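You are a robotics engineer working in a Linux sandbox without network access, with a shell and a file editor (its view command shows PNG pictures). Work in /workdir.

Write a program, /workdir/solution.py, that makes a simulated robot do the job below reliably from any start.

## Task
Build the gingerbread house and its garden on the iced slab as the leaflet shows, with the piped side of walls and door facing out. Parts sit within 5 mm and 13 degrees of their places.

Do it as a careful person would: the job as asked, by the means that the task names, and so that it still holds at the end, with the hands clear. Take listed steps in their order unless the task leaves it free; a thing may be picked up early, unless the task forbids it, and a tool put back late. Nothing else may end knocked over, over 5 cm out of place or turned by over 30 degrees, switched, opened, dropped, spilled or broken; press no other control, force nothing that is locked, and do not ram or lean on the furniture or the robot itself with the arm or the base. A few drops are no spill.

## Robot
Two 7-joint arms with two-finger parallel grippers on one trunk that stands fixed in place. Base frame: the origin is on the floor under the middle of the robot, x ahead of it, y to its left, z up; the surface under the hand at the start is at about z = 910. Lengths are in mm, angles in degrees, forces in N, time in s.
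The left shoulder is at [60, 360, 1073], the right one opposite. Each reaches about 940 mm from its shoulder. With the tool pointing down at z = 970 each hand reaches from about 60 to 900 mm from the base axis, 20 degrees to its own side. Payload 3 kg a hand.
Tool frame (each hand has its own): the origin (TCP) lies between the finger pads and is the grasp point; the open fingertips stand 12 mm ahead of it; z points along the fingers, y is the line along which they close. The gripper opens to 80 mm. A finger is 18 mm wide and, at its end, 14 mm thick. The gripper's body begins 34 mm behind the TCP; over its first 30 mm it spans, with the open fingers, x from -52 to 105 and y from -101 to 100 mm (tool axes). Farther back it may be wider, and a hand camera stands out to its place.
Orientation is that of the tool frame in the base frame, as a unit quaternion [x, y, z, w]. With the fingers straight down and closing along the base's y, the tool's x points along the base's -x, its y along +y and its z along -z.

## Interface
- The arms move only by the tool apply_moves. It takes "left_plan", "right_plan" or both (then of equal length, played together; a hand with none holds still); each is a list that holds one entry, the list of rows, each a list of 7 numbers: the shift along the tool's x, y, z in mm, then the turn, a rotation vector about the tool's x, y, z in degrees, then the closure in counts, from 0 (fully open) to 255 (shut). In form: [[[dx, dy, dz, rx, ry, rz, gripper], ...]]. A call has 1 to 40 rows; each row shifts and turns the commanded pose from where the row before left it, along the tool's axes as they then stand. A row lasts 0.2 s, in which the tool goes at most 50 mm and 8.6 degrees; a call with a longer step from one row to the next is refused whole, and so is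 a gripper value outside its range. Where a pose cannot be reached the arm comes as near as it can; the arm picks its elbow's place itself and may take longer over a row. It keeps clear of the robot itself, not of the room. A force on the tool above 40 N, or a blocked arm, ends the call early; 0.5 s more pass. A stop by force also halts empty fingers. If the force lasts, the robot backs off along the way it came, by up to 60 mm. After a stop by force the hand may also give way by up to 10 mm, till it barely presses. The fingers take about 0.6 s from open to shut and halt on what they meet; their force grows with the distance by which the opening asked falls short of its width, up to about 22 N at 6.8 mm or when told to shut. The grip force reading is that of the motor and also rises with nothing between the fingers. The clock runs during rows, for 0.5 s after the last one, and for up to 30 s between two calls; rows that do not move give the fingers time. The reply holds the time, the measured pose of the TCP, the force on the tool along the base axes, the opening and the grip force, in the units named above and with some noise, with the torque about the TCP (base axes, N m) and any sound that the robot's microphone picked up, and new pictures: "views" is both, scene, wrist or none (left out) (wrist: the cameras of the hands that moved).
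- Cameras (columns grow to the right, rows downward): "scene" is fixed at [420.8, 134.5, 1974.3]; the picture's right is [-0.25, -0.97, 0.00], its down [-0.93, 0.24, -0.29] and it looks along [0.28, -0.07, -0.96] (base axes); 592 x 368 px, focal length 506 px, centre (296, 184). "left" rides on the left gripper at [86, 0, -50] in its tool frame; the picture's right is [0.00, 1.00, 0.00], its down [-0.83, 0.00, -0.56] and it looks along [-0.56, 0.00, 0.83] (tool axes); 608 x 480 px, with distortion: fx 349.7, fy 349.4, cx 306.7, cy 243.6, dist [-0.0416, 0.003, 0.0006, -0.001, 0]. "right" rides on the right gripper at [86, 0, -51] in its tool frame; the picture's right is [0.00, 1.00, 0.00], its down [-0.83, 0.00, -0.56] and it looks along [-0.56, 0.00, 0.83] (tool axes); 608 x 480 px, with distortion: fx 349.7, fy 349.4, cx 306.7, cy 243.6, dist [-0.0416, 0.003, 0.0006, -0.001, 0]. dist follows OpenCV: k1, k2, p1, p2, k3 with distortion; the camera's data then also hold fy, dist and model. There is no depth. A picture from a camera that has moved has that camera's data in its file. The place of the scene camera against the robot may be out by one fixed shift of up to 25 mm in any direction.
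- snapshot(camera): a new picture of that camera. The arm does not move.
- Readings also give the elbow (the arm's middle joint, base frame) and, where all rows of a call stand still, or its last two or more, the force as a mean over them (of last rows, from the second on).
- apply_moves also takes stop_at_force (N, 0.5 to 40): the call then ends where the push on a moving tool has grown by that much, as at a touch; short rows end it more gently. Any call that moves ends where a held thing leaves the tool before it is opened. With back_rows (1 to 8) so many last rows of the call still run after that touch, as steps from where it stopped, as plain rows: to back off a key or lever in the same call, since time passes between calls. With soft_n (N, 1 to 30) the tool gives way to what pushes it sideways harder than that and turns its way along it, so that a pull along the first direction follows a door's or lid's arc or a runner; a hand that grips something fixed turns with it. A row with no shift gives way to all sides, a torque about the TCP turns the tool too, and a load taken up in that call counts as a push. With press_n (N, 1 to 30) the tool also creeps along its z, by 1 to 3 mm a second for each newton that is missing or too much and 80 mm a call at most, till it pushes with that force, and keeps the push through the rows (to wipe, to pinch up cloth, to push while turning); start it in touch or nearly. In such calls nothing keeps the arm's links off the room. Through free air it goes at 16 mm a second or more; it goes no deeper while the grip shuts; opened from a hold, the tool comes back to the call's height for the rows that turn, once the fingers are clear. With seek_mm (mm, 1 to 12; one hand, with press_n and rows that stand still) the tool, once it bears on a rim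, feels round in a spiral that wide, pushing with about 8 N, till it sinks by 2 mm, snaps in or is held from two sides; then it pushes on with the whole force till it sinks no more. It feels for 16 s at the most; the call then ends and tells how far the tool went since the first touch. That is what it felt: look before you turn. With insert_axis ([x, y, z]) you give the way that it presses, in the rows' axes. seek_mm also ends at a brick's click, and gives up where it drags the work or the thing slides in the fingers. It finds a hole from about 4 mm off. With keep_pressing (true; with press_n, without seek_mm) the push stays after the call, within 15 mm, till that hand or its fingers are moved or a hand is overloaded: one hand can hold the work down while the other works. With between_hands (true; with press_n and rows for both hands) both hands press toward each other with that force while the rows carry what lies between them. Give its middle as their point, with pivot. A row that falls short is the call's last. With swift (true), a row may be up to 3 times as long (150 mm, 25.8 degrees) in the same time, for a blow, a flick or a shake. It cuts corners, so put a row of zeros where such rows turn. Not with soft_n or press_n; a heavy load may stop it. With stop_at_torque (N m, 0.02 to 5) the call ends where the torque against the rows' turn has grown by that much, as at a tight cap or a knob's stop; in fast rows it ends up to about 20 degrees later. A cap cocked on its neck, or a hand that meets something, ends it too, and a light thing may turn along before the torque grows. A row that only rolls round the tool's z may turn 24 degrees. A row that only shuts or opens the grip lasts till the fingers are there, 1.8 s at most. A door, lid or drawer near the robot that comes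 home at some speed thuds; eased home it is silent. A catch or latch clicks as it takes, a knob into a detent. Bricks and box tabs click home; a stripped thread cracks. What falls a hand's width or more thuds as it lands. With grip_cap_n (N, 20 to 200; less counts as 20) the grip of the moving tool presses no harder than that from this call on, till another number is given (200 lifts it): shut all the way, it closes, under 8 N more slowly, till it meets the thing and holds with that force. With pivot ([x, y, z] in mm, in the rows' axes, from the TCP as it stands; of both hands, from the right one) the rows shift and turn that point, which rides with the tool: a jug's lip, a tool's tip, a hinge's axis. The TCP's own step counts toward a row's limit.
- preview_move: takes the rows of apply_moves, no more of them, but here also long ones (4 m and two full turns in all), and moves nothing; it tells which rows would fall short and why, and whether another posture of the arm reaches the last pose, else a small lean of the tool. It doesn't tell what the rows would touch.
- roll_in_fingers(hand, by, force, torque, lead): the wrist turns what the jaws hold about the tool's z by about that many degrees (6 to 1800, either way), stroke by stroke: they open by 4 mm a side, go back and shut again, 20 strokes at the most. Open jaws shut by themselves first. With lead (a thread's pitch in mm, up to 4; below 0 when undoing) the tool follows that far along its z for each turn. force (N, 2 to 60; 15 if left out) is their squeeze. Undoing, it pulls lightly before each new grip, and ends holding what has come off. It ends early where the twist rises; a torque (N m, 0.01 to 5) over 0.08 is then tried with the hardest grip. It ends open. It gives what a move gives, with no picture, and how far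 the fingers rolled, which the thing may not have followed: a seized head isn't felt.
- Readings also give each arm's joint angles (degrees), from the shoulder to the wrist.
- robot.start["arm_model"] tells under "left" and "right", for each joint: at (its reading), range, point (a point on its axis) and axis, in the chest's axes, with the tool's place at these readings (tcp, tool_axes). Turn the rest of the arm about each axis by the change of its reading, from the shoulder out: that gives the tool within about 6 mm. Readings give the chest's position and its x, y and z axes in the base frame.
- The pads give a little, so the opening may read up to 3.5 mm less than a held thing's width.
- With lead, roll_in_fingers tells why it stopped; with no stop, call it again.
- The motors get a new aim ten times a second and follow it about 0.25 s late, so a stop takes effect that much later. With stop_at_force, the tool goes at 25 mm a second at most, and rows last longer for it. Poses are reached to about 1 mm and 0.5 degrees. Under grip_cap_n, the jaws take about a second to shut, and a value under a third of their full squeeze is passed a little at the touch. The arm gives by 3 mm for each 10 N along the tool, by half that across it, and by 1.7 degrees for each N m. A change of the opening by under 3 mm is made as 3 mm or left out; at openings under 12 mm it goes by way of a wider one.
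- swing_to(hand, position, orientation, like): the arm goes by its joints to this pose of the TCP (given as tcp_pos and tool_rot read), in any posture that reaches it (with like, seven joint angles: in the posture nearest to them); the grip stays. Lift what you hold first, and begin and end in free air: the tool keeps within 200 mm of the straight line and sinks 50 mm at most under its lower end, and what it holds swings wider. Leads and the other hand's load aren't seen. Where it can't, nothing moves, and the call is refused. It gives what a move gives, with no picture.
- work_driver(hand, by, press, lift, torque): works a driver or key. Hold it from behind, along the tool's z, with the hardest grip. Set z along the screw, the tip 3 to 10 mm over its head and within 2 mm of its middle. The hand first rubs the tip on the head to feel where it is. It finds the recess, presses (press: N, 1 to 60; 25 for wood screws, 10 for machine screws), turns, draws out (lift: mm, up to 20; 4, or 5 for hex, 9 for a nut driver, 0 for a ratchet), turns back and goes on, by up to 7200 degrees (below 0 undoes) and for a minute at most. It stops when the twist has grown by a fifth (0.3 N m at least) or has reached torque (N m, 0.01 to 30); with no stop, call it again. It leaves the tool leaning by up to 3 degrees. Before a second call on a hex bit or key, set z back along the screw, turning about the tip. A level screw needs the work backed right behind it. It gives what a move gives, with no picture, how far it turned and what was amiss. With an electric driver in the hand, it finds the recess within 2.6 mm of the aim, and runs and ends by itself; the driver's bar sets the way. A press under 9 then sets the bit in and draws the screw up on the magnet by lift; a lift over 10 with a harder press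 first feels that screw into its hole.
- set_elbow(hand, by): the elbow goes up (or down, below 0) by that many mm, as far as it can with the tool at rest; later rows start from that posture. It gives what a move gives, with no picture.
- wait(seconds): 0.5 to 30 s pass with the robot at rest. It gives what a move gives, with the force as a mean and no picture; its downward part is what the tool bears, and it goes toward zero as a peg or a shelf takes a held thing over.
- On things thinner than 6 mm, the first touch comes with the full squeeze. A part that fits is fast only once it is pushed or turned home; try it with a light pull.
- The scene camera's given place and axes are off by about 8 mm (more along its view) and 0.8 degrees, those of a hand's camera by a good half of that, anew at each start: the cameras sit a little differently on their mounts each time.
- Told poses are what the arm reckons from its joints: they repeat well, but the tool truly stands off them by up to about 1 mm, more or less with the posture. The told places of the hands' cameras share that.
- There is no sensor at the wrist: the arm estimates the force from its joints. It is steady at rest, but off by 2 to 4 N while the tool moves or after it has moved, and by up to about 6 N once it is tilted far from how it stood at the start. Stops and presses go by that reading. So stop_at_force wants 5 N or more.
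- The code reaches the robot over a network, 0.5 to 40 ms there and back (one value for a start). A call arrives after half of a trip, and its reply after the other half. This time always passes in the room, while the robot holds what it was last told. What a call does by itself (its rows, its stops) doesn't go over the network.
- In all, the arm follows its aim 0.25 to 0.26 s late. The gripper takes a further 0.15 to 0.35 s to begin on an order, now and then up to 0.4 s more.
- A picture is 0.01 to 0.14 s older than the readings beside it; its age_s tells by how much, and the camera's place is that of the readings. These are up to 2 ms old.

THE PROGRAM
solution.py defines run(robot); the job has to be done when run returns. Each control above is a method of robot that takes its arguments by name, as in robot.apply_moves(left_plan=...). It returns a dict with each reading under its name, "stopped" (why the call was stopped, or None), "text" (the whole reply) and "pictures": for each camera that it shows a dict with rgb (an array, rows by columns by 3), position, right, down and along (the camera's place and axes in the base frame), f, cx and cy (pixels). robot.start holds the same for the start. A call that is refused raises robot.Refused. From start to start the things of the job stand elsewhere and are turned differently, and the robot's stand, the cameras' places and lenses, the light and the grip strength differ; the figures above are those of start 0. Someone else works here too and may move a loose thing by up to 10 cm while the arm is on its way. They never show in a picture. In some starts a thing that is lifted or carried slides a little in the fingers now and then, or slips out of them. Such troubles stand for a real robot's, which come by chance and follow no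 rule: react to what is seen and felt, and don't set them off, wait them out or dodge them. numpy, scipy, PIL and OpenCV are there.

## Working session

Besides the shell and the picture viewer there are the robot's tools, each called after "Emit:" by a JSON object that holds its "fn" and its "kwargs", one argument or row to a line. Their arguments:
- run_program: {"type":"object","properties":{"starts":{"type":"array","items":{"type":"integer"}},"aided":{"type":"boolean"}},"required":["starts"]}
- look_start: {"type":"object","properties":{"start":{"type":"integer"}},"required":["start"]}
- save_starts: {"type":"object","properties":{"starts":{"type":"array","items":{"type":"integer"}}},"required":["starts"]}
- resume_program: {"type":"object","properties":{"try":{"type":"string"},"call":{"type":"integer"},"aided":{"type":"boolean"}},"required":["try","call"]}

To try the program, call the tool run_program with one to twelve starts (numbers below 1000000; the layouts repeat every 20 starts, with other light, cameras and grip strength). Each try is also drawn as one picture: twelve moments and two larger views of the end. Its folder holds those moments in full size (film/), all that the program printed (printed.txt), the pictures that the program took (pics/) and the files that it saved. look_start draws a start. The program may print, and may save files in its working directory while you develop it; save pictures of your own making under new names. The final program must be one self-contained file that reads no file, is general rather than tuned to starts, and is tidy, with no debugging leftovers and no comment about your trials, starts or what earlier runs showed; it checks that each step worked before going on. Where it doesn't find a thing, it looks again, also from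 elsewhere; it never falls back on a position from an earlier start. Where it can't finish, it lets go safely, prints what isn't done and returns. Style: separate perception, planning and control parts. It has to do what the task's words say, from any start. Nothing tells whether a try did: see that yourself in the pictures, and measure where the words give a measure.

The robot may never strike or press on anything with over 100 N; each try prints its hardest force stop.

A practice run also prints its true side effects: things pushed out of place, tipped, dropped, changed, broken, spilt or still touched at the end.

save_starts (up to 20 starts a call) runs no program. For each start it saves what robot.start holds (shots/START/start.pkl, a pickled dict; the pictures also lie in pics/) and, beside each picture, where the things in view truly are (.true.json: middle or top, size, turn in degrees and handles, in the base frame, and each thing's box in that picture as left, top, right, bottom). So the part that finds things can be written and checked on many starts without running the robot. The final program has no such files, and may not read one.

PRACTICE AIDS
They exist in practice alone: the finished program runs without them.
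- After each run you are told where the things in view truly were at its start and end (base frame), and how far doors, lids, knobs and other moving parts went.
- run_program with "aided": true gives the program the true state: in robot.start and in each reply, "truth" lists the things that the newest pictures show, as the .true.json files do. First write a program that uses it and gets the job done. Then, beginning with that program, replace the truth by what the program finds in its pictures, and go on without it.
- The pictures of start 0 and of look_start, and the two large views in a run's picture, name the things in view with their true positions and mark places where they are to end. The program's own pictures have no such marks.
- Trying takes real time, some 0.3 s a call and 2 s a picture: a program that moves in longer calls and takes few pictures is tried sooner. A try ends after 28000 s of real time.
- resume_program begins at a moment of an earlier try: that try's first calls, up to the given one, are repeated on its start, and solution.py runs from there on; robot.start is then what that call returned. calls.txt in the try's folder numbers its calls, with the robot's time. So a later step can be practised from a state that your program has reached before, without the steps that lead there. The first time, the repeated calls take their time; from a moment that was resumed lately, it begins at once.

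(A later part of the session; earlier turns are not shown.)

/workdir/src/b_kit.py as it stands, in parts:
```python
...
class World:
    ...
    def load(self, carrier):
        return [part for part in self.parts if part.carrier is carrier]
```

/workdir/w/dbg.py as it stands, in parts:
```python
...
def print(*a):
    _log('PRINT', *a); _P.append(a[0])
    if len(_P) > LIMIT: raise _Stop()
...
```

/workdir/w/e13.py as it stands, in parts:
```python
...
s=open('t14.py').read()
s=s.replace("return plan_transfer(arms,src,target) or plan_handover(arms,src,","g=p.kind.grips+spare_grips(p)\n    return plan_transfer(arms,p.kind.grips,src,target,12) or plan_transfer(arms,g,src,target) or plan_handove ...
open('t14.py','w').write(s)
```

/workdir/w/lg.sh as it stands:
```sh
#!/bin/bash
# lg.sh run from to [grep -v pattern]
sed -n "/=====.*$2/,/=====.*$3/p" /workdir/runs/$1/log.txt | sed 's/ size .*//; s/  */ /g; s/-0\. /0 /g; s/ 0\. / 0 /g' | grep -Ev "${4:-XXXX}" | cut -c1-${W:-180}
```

```bash
cd /workdir; grep -E "^10(8[7-9]|9[0-9]) |^110[0-4] " runs/027_start135/moves.txt | cut -c1-200; grep -E "^10(0[6-9]|1[0-9]) " runs/027_start134/moves.txt | cut -c1-200; grep "IN PLACE.*stick" runs/027_start135/log.txt | cut -c1-150
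```

```text
1088 left 21 [ 0.96 -0.    0.18 -0.06  0.3  -0.23] [505.3   6.9 924.7] [-2.  -0.7  3.5] 79.9 0.0 [ 47  11  -8 133 -27  22  61] 
1090 left 11 [15.73  0.48 -5.19  0.02  0.3   0.22] [507.6   7.3 924.7] [-1.2 -1.6  0.9] 80.0 0.1 [ 47  11  -8 133 -27  22  60] stopped in row 4 (left hand): 
1091 left 33 [119.96   0.09 -43.13   0.05   0.53   0.34] [510.6   6.8 924.7] [-2.2 -1.2 -1.3] 80.0 0.1 [ 46  12  -8 132 -26  22  59] stopped in row 3 (left hand): 
1092 left 4 [ 0.79 -0.27 -0.17  0.11 -0.   -0.02] [489.8   7.3 924.6] [-1.9 -0.1 -0.5] 80.0 0.0 [ 48  10  -8 135 -28  22  62] 
1093 right 18 [-0.5  -0.6  -1.4   0.11 -0.11 -0.  ] [ 390.5 -500.6 1171.4] [ 0.9  0.1 -1.1] 79.9 0.2 [-33 -37   8 138   4  78 -28] 
1094 left 14 [-0.35 -0.85 -0.14 -0.08 -0.17 -0.2 ] [ 700.6   38.7 1115.4] [-2.1  0.8 -1.9] 80.0 0.1 [29 31 -4 69  2 79 -4] 
1096 left 14 [ 0.09  1.02 -0.46 -0.1   0.08  0.1 ] [506.    7.6 925.6] [-2.2 -2.6 -1. ] 80.0 0.1 [ 44  11  -6 133 -29  23  62] 
1098 left 11 [ 5.48  0.66 -1.68 -0.1   0.08  0.1 ] [518.5   6.8 924.9] [-1.5 -0.3 -2.7] 80.0 0.0 [ 43  12  -5 131 -28  23  60] stopped in row 9 (left hand): 
1099 left 30 [ 0.8  -0.47  0.03  0.18  0.19  0.4 ] [637.2   1.5 924.9] [-8.4 -1.  -2.2] 80.0 0.0 [ 35  26  -3 110 -19  28  46] 
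1100 left 4 [-1.96  0.79  0.92 -0.04 -0.23 -0.22] [619.4   2.9 924.7] [ 0.  -2.5 -2.5] 80.0 0.0 [ 36  24  -3 114 -20  26  48] 
1101 left 12 [-0.34  0.62 -0.14  0.21 -0.    0.13] [ 701.3   40.1 1115.4] [-0.2  0.2 -0.6] 80.0 0.1 [22 31  6 68 -3 80 -2] 
1103 left 20 [ 0.8  -1.6  -2.   -0.46  0.11 -0.11] [ 389.2  498.4 1172. ] [ 0.6 -1.1 -0.1] 80.0 0.1 [ -2 -39 -16 138 -11  79 -12] 
1104 right 2 [-0.1   0.6  -0.1   0.11 -0.11 -0.11] [ 390.1 -499.4 1170.1] [ 0.2 -2.3  1.2] 79.9 0.0 [-32 -37   8 139   4  78 -28] 
1007 left 20 [ 2.49 -0.52 -0.48  0.05  0.06  0.33] [522.3  40.5 924.8] [-0.3  3.4  2.2] 78.3 0.1 [ 34  10   0 135 -30  20  57] 
1009 left 12 [18.92 -0.79 -6.46  0.18  0.06  0.42] [522.8  40.2 924.8] [-0.9  3.   2. ] 78.3 0.0 [ 34  10   0 135 -30  20  57] stopped in row 3 (left hand): 
1010 left 16 [ 53.12   0.75 -18.91   0.21   0.53   0.53] [527.   41.5 924.8] [ 0.   1.2 -3.3] 78.6 0.1 [ 34  10   0 134 -28  21  55] stopped in row 3 (left hand): 
1011 left 4 [ 0.41 -0.52 -0.36  0.11 -0.23 -0.02] [506.5  42.2 925. ] [ 2.6  0.8 -4.2] 78.6 0.0 [ 35   8   0 137 -30  20  58] 
1012 right 19 [ 0.   -0.5  -0.3   0.23  0.34 -0.23] [ 390.  -500.5 1170.3] [ 1.7  1.3 -1.7] 79.9 0.1 [-32 -37   7 138   4  78 -27] 
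1013 left 13 [ 1.26 -0.27 -0.35 -0.12 -0.17 -0.12] [ 675.3   54.6 1127.6] [ 0.   0.6 -2.7] 78.6 0.1 [24 33  4 61 -3 94 -2] 
1015 left 14 [0.17 0.41 0.04 0.24 0.3  0.01] [524.6  41.1 925.1] [ 1.2  0.9 -0.5] 78.6 0.1 [ 33  10   1 134 -29  20  57] 
1017 left 11 [ 5.61 -0.08 -1.83 -0.09 -0.05  0.19] [536.8  39.9 925. ] [-0.4  1.3 -2.4] 78.6 0.0 [ 33  12   1 132 -30  21  56] stopped in row 8 (left hand): 
1018 left 12 [ 2.59 -1.14 -0.41 -0.01  0.08 -0.06] [580.6  36.3 924.7] [-10.8   1.2  -1.1] 78.6 0.1 [ 30  17   1 125 -26  23  51] 
1019 left 4 [-3.48  1.25  1.26 -0.03 -0.25 -0.11] [564.4  38.5 924.7] [ 0.2  0.9 -2.8] 78.6 0.0 [ 31  15   1 128 -28  22  54] 
[1028 268s]   IN PLACE left stick True [0.65 0.23] [-0.22 -0.59 -0.14] belief-truth [-0.19 -0.38 -0.14] size [10.0, 10.0, 62.0]
[1073 271s]   IN PLACE right stick True [0.47 0.15] [ 0.02  0.44 -0.18] belief-truth [-0.02 -0.51 -0.18] size [10.0, 10.0, 62.0]
[1087 296s]   IN PLACE left stick True [0.52 0.18] [-0.22 -0.29 -0.37] belief-truth [-0.1  -0.1  -0.37] size [10.0, 10.0, 62.0]
[1087 297s]   IN PLACE right stick True [0.77 0.17] [ 0.15  0.62 -0.43] belief-truth [ 0.4  -0.15 -0.43] size [10.0, 10.0, 62.0]
```

View /workdir/runs/027_start135/film.png

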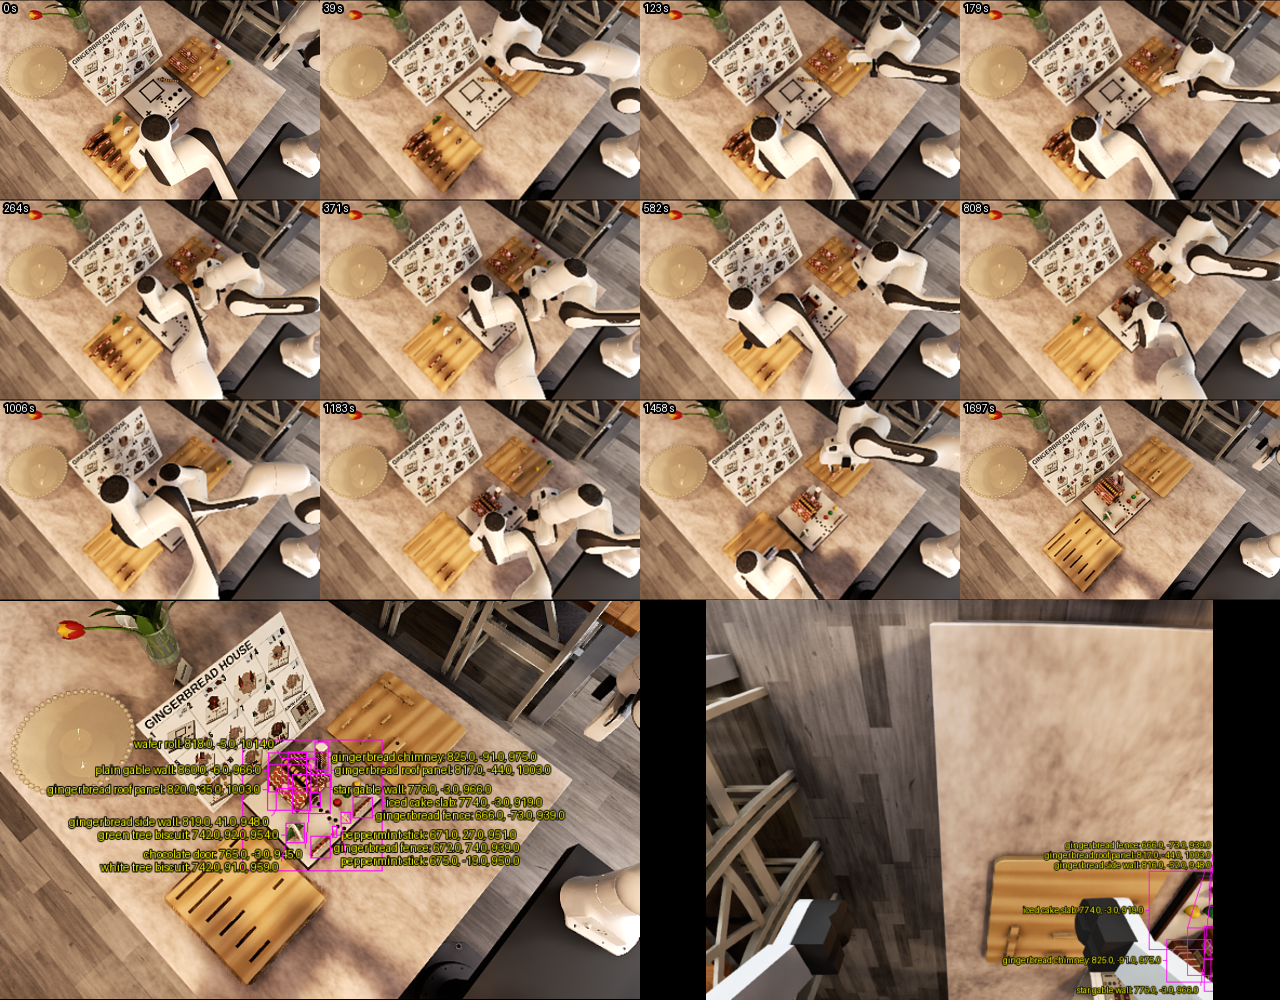

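```bash
cd /workdir; python - <<'E'
import pickle,glob
for f in sorted(glob.glob('runs/027_start135/s[0-9][0-9][0-9].pkl'))[-6:]:
    d=pickle.load(open(f,'rb'));print(d['call'],[(t['centre'],t.get('size')) for t in d['truth'] if 'stick' in t['name']],[t['centre'] for t in d['truth'] if 'slab' in t['name']])
E
W=210 w/lg.sh 027_start123 "set in the wafer" "set in the wafer" "fit \[[0-9]*\] wafer" | awk '!/ fit / || NR<30' | head -60
```

```text
1085 [([552.0, 31.0, 951.0], [10.0, 10.0, 62.0]), ([550.0, -20.0, 951.0], [10.0, 10.0, 62.0])] [[655.0, 1.0, 919.0]]
1087 [([552.0, 31.0, 951.0], [10.0, 10.0, 62.0]), ([550.0, -20.0, 951.0], [10.0, 10.0, 62.0])] [[655.0, 1.0, 919.0]]
1089 [([552.0, 31.0, 951.0], [10.0, 10.0, 62.0]), ([550.0, -20.0, 951.0], [10.0, 10.0, 62.0])] [[655.0, 1.0, 919.0]]
1095 [([552.0, 31.0, 951.0], [10.0, 10.0, 62.0]), ([556.0, -15.0, 950.0], [10.0, 10.0, 62.0])] [[655.0, 1.0, 919.0]]
1097 [([552.0, 31.0, 951.0], [10.0, 10.0, 62.0]), ([556.0, -15.0, 950.0], [10.0, 10.0, 62.0])] [[655.0, 1.0, 919.0]]
1102 [([671.0, 27.0, 951.0], [10.0, 10.0, 62.0]), ([675.0, -19.0, 950.0], [10.0, 10.0, 62.0])] [[774.0, -3.0, 919.0]]
[458 103s] ===== set in the wafer roll
[464 106s] recognise [137, 138, 139] wafer roll 0.89 488/550 448/502 449/506 447/512 331/497 444/510 371/510 376/503 [ 889.19 -341.05 916.44] x [-0.14 0.04 -0.99] z [ 0.28 0.96 0 ] belief-truth [ 0.19 -0.05 0.4
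[464 109s] plan wafer roll | right g4.4 c3.0 gap20 at[12.59 0 6.79] z[ 0.14 0.48 -0.87] | right g4.4 c4.9 gap31 at[12.59 0 6.79] z[ 0.5 -0.03 -0.87]
[466 109s] fit [137, 138, 139, 140] wafer roll 209/228+114/133+167/189+53/63 d[-0.07 -0.01 0.04 0.03 0.23 -0.02]
[468 109s] opening right 20 20.1 0.2
[470 109s] feel right short 0.9 [-1.3 -0.1 2. ]
[472 109s] opening right 12.3 12.3 0.9
[476 109s] holds right True (13, 0.5) 12.3 1.4
[481 109s] holds right True (13,) 12.3 0.8
[485 109s] holds right True (13,) 12.3 0.2
[487 110s] fit [141] slab 364/366 d[ 0.14 -0.32 0 0 0 -0.03]
[491 111s] fit [142, 143] wafer roll 16/127+8/33 d[-1.24 0.07 1.42 -0.17 1.04 -0.24] slab 245/245+48/60 d[ 0.14 0.72 0 0 0 0.04]
[491 111s] fit [142, 143] wafer roll 15/122+8/64 d[ 1.29 0.12 3.69 -0.04 -2.4 0.02] slab 245/245+48/60 d[ 0.13 0.69 0 0 0 0.04]
[491 112s] fit [142, 143] wafer roll 9/117+12/44 d[ 1.51 0.1 2.57 -0.01 -3.21 0.02] slab 245/245+48/60 d[ 0.15 0.71 0 0 0 0.04]
[491 112s] fit [142, 143] wafer roll 62/114+20/26 d[-0.03 0.02 -0.4 0.16 -0.1 0.04] slab 243/243+48/60 d[ 0.02 0.6 0 0 0 0.04]
[491 113s] fit [142, 143] wafer roll 61/111+15/22 d[-0.09 0.07 -0.52 0.04 -0.19 -0.19] slab 243/243+48/60 d[ 0.04 0.61 0 0 0 0.04]
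[491 113s] fit [142, 143] wafer roll 12/109+8/62 d[ 2.13 -0.03 0.5 0.05 -1.76 0.23] slab 245/245+48/60 d[ 0.15 0.73 0 0 0 0.04]
[491 114s] fit [142, 143] wafer roll 62/112+18/26 d[ 0.22 0.03 -0.36 0.16 -0.23 0.04] slab 243/243+48/60 d[ 0.03 0.61 0 0 0 0.04]
[491 114s] fit [142, 143] wafer roll 10/118+0/10 d[-0.31 -0.07 -3. -0.01 2.08 -0.01] slab 245/245+48/60 d[ 0.16 0.75 0 0 0 0.04]
[491 115s] fit [142, 143] wafer roll 19/125+0/7 d[ 0.81 -0.04 -0.69 -0.01 0.4 -0.02] slab 245/245+48/60 d[ 0.15 0.74 0 0 0 0.04]
[491 115s] fit [142, 143] wafer roll 63/115+21/29 d[-0.19 0 -0.38 0.19 -0.04 0.04] slab 243/243+48/60 d[ 0 0.59 0 0 0 0.04]
[491 116s] fit [142, 143] wafer roll 62/130+6/14 d[ 0.68 0.2 0.35 -0.13 -0.95 -0.06] slab 243/243+48/60 d[ 0.12 0.64 0 0 0 0.04]
[491 116s] fit [142, 143] wafer roll 13/125+5/62 d[-0.97 -0.04 0.54 0.08 0.58 0.22] slab 245/245+48/60 d[ 0.14 0.75 0 0 0 0.04]
[491 117s] fit [142, 143] wafer roll 71/130+1/8 d[ 0.24 -0.34 1.48 1.32 1.08 1.19] slab 243/243+48/60 d[ 0.14 0.8 0 0 0 0.04]
[491 117s] fit [142, 143] wafer roll 61/91+7/10 d[-0.16 -0.61 1.09 0.88 1.18 0.59] slab 245/245+48/60 d[ 0.12 0.86 0 0 0 0.04]
[491 118s] fit [142, 143] wafer roll 8/99+6/40 d[ 1.46 -0.08 -1.03 0.14 0.06 0.32] slab 245/245+48/60 d[ 0.16 0.76 0 0 0 0.04]
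[491 118s] fit [142, 143] wafer roll 59/92+14/27 d[ 0.2 -0.58 1.39 0.49 0.64 0.28] slab 245/245+48/60 d[ 0.16 0.89 0 0 0 0.04]
[491 119s] fit [142, 143] wafer roll 63/114+19/26 d[ 0.06 0.02 -0.49 0.21 -0.13 0.04] slab 243/243+48/60 d[ 0.02 0.59 0 0 0 0.04]
[491 119s] fit [142, 143] wafer roll 14/112+6/55 d[ 0.22 -0.17 -0.6 0.15 -0.81 0.08] slab 245/245+48/60 d[ 0.15 0.77 0 0 0 0.04]
[491 120s] measured [ 35.36 2.89 -12.61 -0.67 -13.78 -0.35] in hand [ 7.38 -0.47 -3.54 0.81 13.78 0.69] belief-truth [-11.1 3.11 4.82]
[498 123s] measured [ 16.64 -0.06 12.18 0.04 -11.9 0.13] in hand [-3.89 -0.05 6.37 0.61 25.41 0.83] belief-truth [ 0.29 -0.55 -0.11]
[505 124s] measured [14.8 0 0.35 0.33 -9.67 0.08] in hand [-5.18 0.22 8.55 0.45 35.44 0.58] belief-truth [-0.08 -0.04 0.2 ]
[510 125s] measured [13.3 0.14 0.46 0.35 -8.76 -0.2 ] in hand [-4.58 0.2 11.19 0.12 44.16 0.22] belief-truth [ 0.14 -0.32 0.57]
[513 126s] measured [14.44 -0.16 0.37 -0.03 -9.53 0.05] in hand [-4.22 0.18 13.89 0.11 53.57 0.2 ] belief-truth [-0.02 -0.39 -0.03]
[513 126s] PRINT Setback (lowering the wafer roll): it does not hold still in the fingers.
[517 126s] holds right True (13,) 12.6 0.9
[520 128s] TEXT ['right hand out of reach, approached as far as the arm can: row 9 (row 9: joint 5, 7 at its end (1 is at the shoulder); short by 1.0 mm and 5.0 degrees)']
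[525 130s] measured [ 33.63 0.53 0.26 0.25 -19.46 -0.09] in hand [-1.64 0.27 18.43 -0.2 72.97 0 ] belief-truth [ 0.43 -0.21 -0.23]
[525 130s] PRINT Setback (lowering the wafer roll): it has slid so far in the fingers that the hand has no room.
[529 130s] holds right True (13,) 12.6 1.4
[533 130s] holds right True (13,) 12.6 1.0
[535 130s] TEXT ['right hand out of reach, approached as far as the arm can: row 6 (row 6: joint 5, 7 at its end (1 is at the shoulder); short by 17.0 mm and 3.0 degrees)']
[537 131s] TEXT ['right hand out of reach, approached as far as the arm can: row 2 (row 2: joint 5, 7 at its end (1 is at the shoulder); short by 13.0 mm and 3.0 degrees)']
[537 131s] PRINT Setback (put the wafer roll back): the right arm did not arrive (out of reach).
[541 131s] holds right False (13,) 12.0 0.1
[541 131s] PRINT Setback (set in the wafer roll): it does not go in as it is held.
[541 131s] ===== set in the wafer roll
[662 237s] ===== set in the wafer roll
[668 239s] recognise [213, 214, 215] wafer roll 0.87 20/28 13/38 20/23 24/121 26/118 22/135 32/63 0/0 [ 701.59 -237.41 894.74] x [ 0.51 0 -0.86] z [-0.86 -0.01 -0.51] belief-truth [ 26.59 -230.41 -88.26]
[681 242s] IN PLACE plain gable True [0.5 0.3] [ 0.29 0.11 -0.39] belief-truth [ 0.29 -0.61 0.11]
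[681 243s] IN PLACE star gable True [0.71 0.92] [-0.43 -0.53 -0.22] belief-truth [-0.34 -0.55 0.28]
[681 244s] IN PLACE left side wall True [1.65 1.56] [-1.12 0.03 1.21] belief-truth [-0.51 0.64 1.21]
[681 246s] IN PLACE right side wall True [0.99 0.58] [-0.48 -0.58 0.65] belief-truth [-0.01 -0.87 0.65]
[681 247s] IN PLACE door True [0.4 1.01] [ 0.13 -0.38 -0.02] belief-truth [-0.26 -0.8 -0.02]
[681 249s] IN PLACE right roof panel True [0.97 0.79] [-0.19 -0.94 0.19] belief-truth [-0.39 -0.76 0.3 ]
[681 251s] IN PLACE left roof panel True [0.68 0.89] [-0.04 0.51 0.44] belief-truth [0.23 0.6 0.55]
[711 271s] recognise [234, 235, 236] chimney 0.19 61/629 51/649 82/913 70/421 54/527 73/387 49/584 48/380 45/583 31/351 [1010.4 -77.66 936.43] x [-0.11 0.06 -0.99] z [ 0.81 0.58 -0.05] belief-truth [305.4 -0.66
[711 285s] recognise [234, 235, 236] chimney 0.40 72/393 48/131 38/127 61/178 44/148 54/134 60/154 8/63 57/278 17/86 [ 969.88 -102.54 931.5 ] x [-0.41 -0.78 -0.47] z [ 0.63 0.14 -0.77] belief-truth [264.88 -25.
[717 288s] recognise [237, 238, 239] chimney 0.16 82/726 72/641 104/831 50/384 56/346 71/412 60/551 61/581 73/540 40/397 [977.96 -97.77 922.15] x [ 0.04 -0.01 -1. ] z [-1. -0.08 -0.04] belief-truth [272.96 -20.
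[717 303s] recognise [237, 238, 239] chimney 0.49 47/339 35/92 61/125 28/142 58/275 29/82 47/190 29/143 43/237 18/82 [ 972.72 -108.01 935.04] x [-0.44 -0.78 -0.45] z [ 0.7 0.02 -0.72] belief-truth [267.72 -31.0
```

```bash
cd /workdir; for f in runs/01[79]*/log.txt runs/02[347]*/log.txt; do echo -n "$(echo $f | cut -d/ -f2): "; sed -n '/=====.*set in the wafer/,/=====.*green tree/p' $f | grep -E "plan wafer|measured" | sed 's/ belief.*//; s/  */ /g; s/\[ /[/g' | awk '/plan/{match($0,/g[0-9.]+ c[0-9.]+ gap[0-9]+ at\[[^]]*\]/); printf "\n   %s:", substr($0,RSTART,RLENGTH)} /measured/{sub(/.*in hand \[/,""); printf " (%.1f %.1f r%.1f)",$1,$3,$5}' | head -4; echo; done; W=230 w/lg.sh 027_start129 "set in the wafer" "green tree" " fit " | head -14;  grep -E "^4(6[5-9]|7[0-8]) " runs/027_start129/moves.txt | cut -c1-190
```

```text
017_start107: 
   g2.7 c0.0 gap31 at[-9. 0. 32.]: (0.8 0.2 r6.2) (0.6 0.1 r6.3) (0.7 0.2 r6.3)
017_start111: 
019_start102: 
   g1.8 c0.1 gap31 at[-9. 0. 56.]:
   g1.8 c0.2 gap31 at[-9. 0. 56.]:
   g1.8 c0.0 gap31 at[-9. 0. 56.]:

019_start113: 
   g3.2 c2.4 gap31 at[-8.69 0. 82.33]: (-1.0 -0.1 r-0.3) (-1.1 -0.1 r-0.3) (-1.1 -0.0 r-0.3)
023_start122: 
   g1.8 c0.0 gap31 at[-9. 0. 56.]: (-0.8 0.2 r0.1) (-0.7 0.2 r0.0) (-0.8 0.1 r0.0)
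023_start131: 
   g2.1 c2.3 gap31 at[-9. 0. 44.]: (-0.1 1.0 r-0.2) (-0.1 0.8 r-0.1) (-0.1 1.0 r-0.1)
023_start139: 
   g1.8 c0.0 gap31 at[-9. 0. 56.]: (-0.7 0.3 r-0.4) (-0.6 0.1 r-0.4) (-0.6 0.2 r-0.3)
024_start121: 
   g1.8 c0.0 gap31 at[-9. 0. 56.]: (-0.9 0.1 r0.4) (-1.1 0.3 r0.4) (-1.1 0.1 r0.4)
024_start123: 
024_start126: 
   g2.1 c0.0 gap31 at[-9. 0. 44.]: (0.1 -1.0 r0.3) (0.2 -0.9 r0.3) (0.3 -1.0 r0.2)
024_start128: 
   g1.8 c1.8 gap31 at[-9. 0. 56.]: (0.3 0.1 r0.2) (0.1 0.4 r0.2) (0.1 0.6 r0.1)
027_start123: 
   g4.4 c3.0 gap20 at[12.59 0. 6.79]: (7.4 -3.5 r13.8) (-3.9 6.4 r25.4) (-5.2 8.6 r35.4) (-4.6 11.2 r44.2) (-4.2 13.9 r53.6) (-1.6 18.4 r73.0)
027_start129: 
027_start134: 
   g1.8 c0.0 gap31 at[-9. 0. 56.]: (-0.2 0.3 r-0.1) (-0.2 0.4 r-0.0) (-0.3 0.5 r0.1)
027_start135: 
   g1.8 c0.0 gap31 at[-9. 0. 56.]: (-0.0 0.6 r0.3) (0.1 0.3 r0.2) (0.1 0.3 r0.2)
027_start136: 
   g3.2 c0.6 gap31 at[-8.69 0. 82.33]: (0.6 0.5 r-0.1) (0.5 0.5 r-0.1) (0.7 0.6 r0.0)
[472 116s] ===== set in the wafer roll
[473 116s] TEXT ['left hand out of reach, approached as far as the arm can: row 11 (row 11: the arm would meet the other arm; short by 20.0 mm and 7.0 degrees)']
[473 116s] PRINT Setback (set in the wafer roll): the left arm did not arrive (out of reach).
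[473 116s] ===== set in the wafer roll
[474 116s] TEXT ['left hand out of reach, approached as far as the arm can: row 1 (row 1: the arm would meet the other arm; short by 4.0 mm and 1.0 degrees)']
[474 116s] PRINT Setback (set in the wafer roll): the left arm did not arrive (out of reach).
[474 116s] ===== set in the wafer roll
[475 116s] TEXT ['left hand out of reach, approached as far as the arm can: row 1 (row 1: the arm would meet the other arm; short by 4.0 mm and 1.0 degrees)']
[475 116s] PRINT Setback (set in the wafer roll): the left arm did not arrive (out of reach).
[475 116s] ===== set in the wafer roll
[476 117s] TEXT ['left hand out of reach, approached as far as the arm can: row 1 (row 1: the arm would meet the other arm; short by 4.0 mm and 1.0 degrees)']
[476 117s] PRINT Setback (set in the wafer roll): the left arm did not arrive (out of reach).
[476 117s] PRINT FAILED set in the wafer roll
[476 117s] ===== set in the green tree
465 right 1 [-0.85 -0.83  0.77  0.   -0.    0.  ] [ 710.    80.6 1011.2] [-0.4  0.6 -4.5] 22.4 0.0 [  32   49   22   64  -69   80 -123] 
466 right 1 [ 0.18  0.1  -0.24  0.   -0.    0.  ] [ 710.    80.7 1011.5] [-0.3  0.7 -4.5] 22.4 0.1 [  32   49   22   64  -69   80 -123] 
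467 right 1 [ 0.02  0.14 -0.01  0.   -0.    0.  ] [ 710.    80.6 1011.6] [-0.3  0.6 -4.5] 36.5 0.1 [  32   49   22   64  -69   80 -123] 
468 right 1 [-0.02 -0.14  0.01  0.   -0.    0.  ] [ 710.    80.7 1011.5] [-0.4  0.6 -4.5] 36.5 0.0 [  32   49   22   64  -69   80 -123] 
469 right 8 [ 0.25  0.06 -0.03  0.   -0.    0.  ] [ 674.9  110.9 1049.7] [ 1.   1.8 -2.1] 36.5 0.0 [  35   47   23   62  -68   85 -124] 
471 right 1 [ 0.  0.  0.  0. -0.  0.] [ 674.9  110.9 1049.7] [ 1.   1.9 -2.1] 79.4 0.0 [  35   47   23   62  -68   85 -124] 
473 left 31 [-235.1  -293.3   -66.1   -12.28  -10.26  131.01] [ 625.1  206.7 1236.1] [ 0.9 -0.5  0.6] 80.0 0.1 [  14   -4    1  102    0   69 -117] out of reach
474 left 23 [-235.1  -293.    -66.7   -12.14  -10.12  131.28] [ 625.1  207.  1236.7] [0.9 0.  0.3] 80.0 0.0 [  14   -4    1  102    0   69 -117] out of reach
475 left 23 [-235.1  -293.    -66.7   -12.14  -10.12  131.28] [ 625.1  207.  1236.7] [0.8 0.  0.3] 80.0 0.1 [  14   -4    1  102    0   69 -117] out of reach
476 left 23 [-235.1  -293.    -66.7   -12.14  -10.12  131.28] [ 625.1  207.  1236.7] [0.8 0.  0.4] 80.0 0.0 [  14   -4    1  102    0   69 -117] out of reach
477 right 31 [ 2.8   1.2   1.7  -0.34 -0.34  0.34] [ 387.2 -498.8 1168.3] [ 0.9  0.7 -0.3] 79.4 0.0 [-18 -37  -4 139  -2  78 -21] 
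478 left 17 [-0.31 -0.01  0.25 -0.1  -0.45 -0.08] [ 798.6  301.3 1062.4] [ 0.1 -0.6  0.1] 80.0 0.1 [ 12  38 -11  66   8  76 -44] 
```

```bash
cd /workdir; W=190 w/lg.sh 027_start136 "set in the plain" "set in the plain" " fit " | head -34; grep -E "^1(8[0-9]|9[0-4]) " runs/027_start136/moves.txt | cut -c1-150;  W=190 w/lg.sh 027_start136 "set in the left roof" "set in the wafer" " fit |opening" | head -20; grep -A32 "^\[603.*PRINT" runs/027_start136/log.txt | grep -E "recog|roof|plan" | sed 's/ size.*//; s/  */ /g' | cut -c1-200
```

```text
[153 69s] ===== set in the plain gable
[157 70s] recognise [48, 49] plain gable 0.97 233/291 31/381 27/327 220/227 28/327 30/381 233/291 [830.79 441.56 968.21] x [-1. -0.07 0 ] z [0 0 1.] belief-truth [-0.21 0.56 0.21]
[157 70s] plan plain gable | left g0.2 c1.3 gap25 at[ 0 0. 72.] z[ 0.02 -0.26 -0.97] | left g0.2 c0.0 gap25 at[ 0 0. 72.] z[0 -0.26 -0.97]
[161 70s] opening left 25 25.7 0.0
[163 70s] feel left short 0.4 [ 0.8 0.2 -2.5]
[165 70s] opening left 0 6.7 23.2
[174 72s] measured [-0.31 1.12 29.7 -0.44 0.49 0.03] in hand [-0.75 -0.32 -0.21 -0.26 0.23 0.21] belief-truth [ 0.09 -0.48 0.19]
[181 72s] measured [ 0.11 0.11 11.42 0.03 -0.16 -0.13] in hand [-0.65 -0.52 -0.05 0.01 0.17 0.26] belief-truth [ 0.31 -0.02 -0.08]
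[183 72s] feel left short 1.2 [-0.4 -0.6 -0.1]
[185 73s] measured [-0.22 0.42 -0.38 -0.04 0.24 0.09] in hand [-0.63 -0.29 0.35 -0.1 0.24 0.19] belief-truth [ 0.21 -0.39 0.12]
[188 73s] opening left 12 11.5 0.1
[190 73s] opening left 25 25.7 0.1
[194 73s] IN PLACE plain gable False [2.65 1.48] [-1.62 0.54 -2.03] belief-truth [ 8.53 0.44 -1.53]
[194 73s] PRINT Setback (set in the plain gable): it is not seen in its place after it was let go.
[194 73s] ===== set in the plain gable
182 left 2 [-0.19 -0.01 -0.39  0.19 -0.02  0.08] [ 776.8   81.6 1003.2] [ 0.4 -1.7 -3.8] 6.7 23.0 [  6  44  19  67   1  66 -72] 
183 left 6 [-0.63 -0.41 -0.89 -0.14 -0.04  0.04] [776.4  81.3 991.8] [-0.4 -0.6 -0.1] 6.7 23.0 [  6  44  19  69   1  64 -72] 
186 left 1 [-0.    0.    0.    0.01  0.01  0.08] [776.4  81.3 991.8] [-0.4 -0.6  0.2] 6.7 22.5 [  6  44  19  69   1  64 -72] 
187 left 1 [ 0.42 -0.    1.54  0.    0.   -0.  ] [776.4  81.3 990.2] [-0.2 -0.4 -2.5] 11.5 0.1 [  6  44  19  69   1  63 -72] 
188 left 1 [-0.03  0.   -0.1   0.    0.   -0.  ] [776.4  81.3 990.3] [-0.2 -0.4 -2.4] 11.5 0.1 [  6  44  19  69   1  63 -72] 
189 left 1 [ 0.   -0.   -0.   -0.16  0.    0.02] [776.4  81.3 990.3] [-0.2 -0.5 -2.3] 25.7 0.1 [  6  44  19  69   1  63 -72] 
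190 left 1 [ 0.  0.  0. -0. -0.  0.] [776.4  81.3 990.3] [-0.2 -0.5 -2.3] 25.7 0.1 [  6  44  19  69   1  63 -72] 
191 left 8 [ 0.13  0.33  0.18 -0.01 -0.01 -0.08] [ 776.5   97.1 1048. ] [ 0.  -0.2 -2.5] 25.7 0.0 [  4  41  19  65   2  70 -72] 
193 left 1 [-0.  0.  0. -0.  0. -0.] [ 776.5   97.1 1048. ] [ 0.2 -0.2 -2.5] 79.4 0.0 [  4  41  19  65   2  70 -72] 
[562 110s] ===== set in the left roof panel
[566 111s] recognise [160, 161] left roof panel 0.85 602/710 81/286 [ 792.67 -166.49 944. ] x [1. 0.05 0.01] z [-0.01 0 1. ] belief-truth [ 0.67 -0.49 0 ]
[566 112s] plan left roof panel | left g3.1 c3.0 gap36 at[ 5.07 -2.92 24.49] z[ 0.55 -0.28 -0.78] | left g3.1 c1.7 gap36 at[ 5.07 -2.92 24.49] z[ 0.53 -0.73 -0.44]
[573 112s] feel left short 0.7 [-0.4 -1. -2. ]
[586 115s] measured [ 1. 22.3 24.3 0.41 -0.62 0.22] in hand [ 0.22 -0.39 1.46 0.37 0.09 -0.64] belief-truth [ 0.51 -0.17 -0.09]
[590 128s] measured [-0.11 8.76 11.42 -0.45 -0.09 -0.26] in hand [ 0.01 -0.59 1.29 0.14 0.21 -0.23] belief-truth [ 0.65 -0.37 0.55]
[592 128s] feel left short 1.3 [ 0.2 -0.4 -0.6]
[594 141s] measured [ 0.36 -0.74 -0.12 1.12 -0.57 1.14] in hand [ 0.68 0.27 1.46 0.5 0.38 -1.71] belief-truth [ 0.3 0.11 -0.58]
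[603 142s] IN PLACE left roof panel False [4.65 2.76] [-0.79 4.1 2.04] belief-truth [0.34 2.25 2.14]
[603 142s] PRINT Setback (set in the left roof panel): it is not seen in its place after it was let go.
[603 142s] ===== set in the left roof panel
[610 143s] recognise [172, 173] left roof panel 0.92 517/565 27/142 [ 733.58 121.74 1002.59] x [ 1. -0.01 0 ] z [0. 0.62 0.78] belief-truth [ 0.58 0.74 -0.41]
[623 146s] IN PLACE plain gable True [0.74 0.23] [ 0.47 0.16 -0.54] belief-truth [ 0.46 -0.06 -0.04]
[623 148s] IN PLACE star gable True [0.65 0.4 ] [-0.2 0.51 -0.35] belief-truth [-0.2 -0.28 0.15]
[623 149s] IN PLACE left side wall True [0.96 1.14] [-0.63 -0.55 -0.46] belief-truth [ 0.6 -0.56 -0.46]
[623 150s] IN PLACE right side wall True [0.29 3.82] [ 0.1 -0.01 -0.27] belief-truth [-0.17 -0.02 -0.27]
[623 151s] IN PLACE chimney True [0.68 0.57] [-0.44 -0.24 0.47] belief-truth [ 0.07 -0.29 0.97]
[623 152s] IN PLACE door True [0.36 0.09] [-0.18 -0.27 -0.16] belief-truth [ 0.31 0.01 -0.16]
[623 154s] IN PLACE right roof panel True [0.5 0.58] [-0.28 -0.26 0.32] belief-truth [ 0.47 -0.74 0.43]
[628 157s] recognise [180, 181] left roof panel 0.92 505/549 24/143 [ 733.47 121.75 1002.92] x [ 1. 0 0.] z [0. 0.62 0.78] belief-truth [ 0.47 0.75 -0.08]
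[603 142s] PRINT Setback (set in the left roof panel): it is not seen in its place after it was let go.
[603 142s] ===== set in the left roof panel
[610 143s] recognise [172, 173] left roof panel 0.92 517/565 27/142 [ 733.58 121.74 1002.59] x [ 1. -0.01 0. ] z [0. 0.62 0.78] belief-truth [ 0.58 0.74 -0.41]
[623 154s] fit [174, 175, 176, 177, 178, 179] right roof panel 56/73+20/55+180/195+63/97+153/176+247/257 d[-0.5 0.28 0.55 0.12 -0.07 0.05] slab 367/367+368/368+369/371+369/371+358/367+351/364 d[-0.02 
[623 154s] IN PLACE right roof panel True [0.5 0.58] [-0.28 -0.26 0.32] belief-truth [ 0.47 -0.74 0.43]
[628 157s] recognise [180, 181] left roof panel 0.92 505/549 24/143 [ 733.47 121.75 1002.92] x [ 1. -0. 0.] z [0. 0.62 0.78] belief-truth [ 0.47 0.75 -0.08]
[636 159s] recognise [182, 183, 184] wafer roll 0.80 244/307 244/307 245/307 245/307 246/307 243/305 212/298 209/312 [ 811.68 -296.97 929.12] x [-0. -0. -1.] z [ 1. 0.1 -0. ] belief-truth [-0.32 0.03 
[636 161s] plan wafer roll | right g3.2 c0.6 gap31 at[-8.69 0. 82.33] z[ 0.26 0.03 -0.97] | right g3.2 c8.1 gap31 at[-8.69 0. 82.33] z[ 0.26 -0. -0.97]
```

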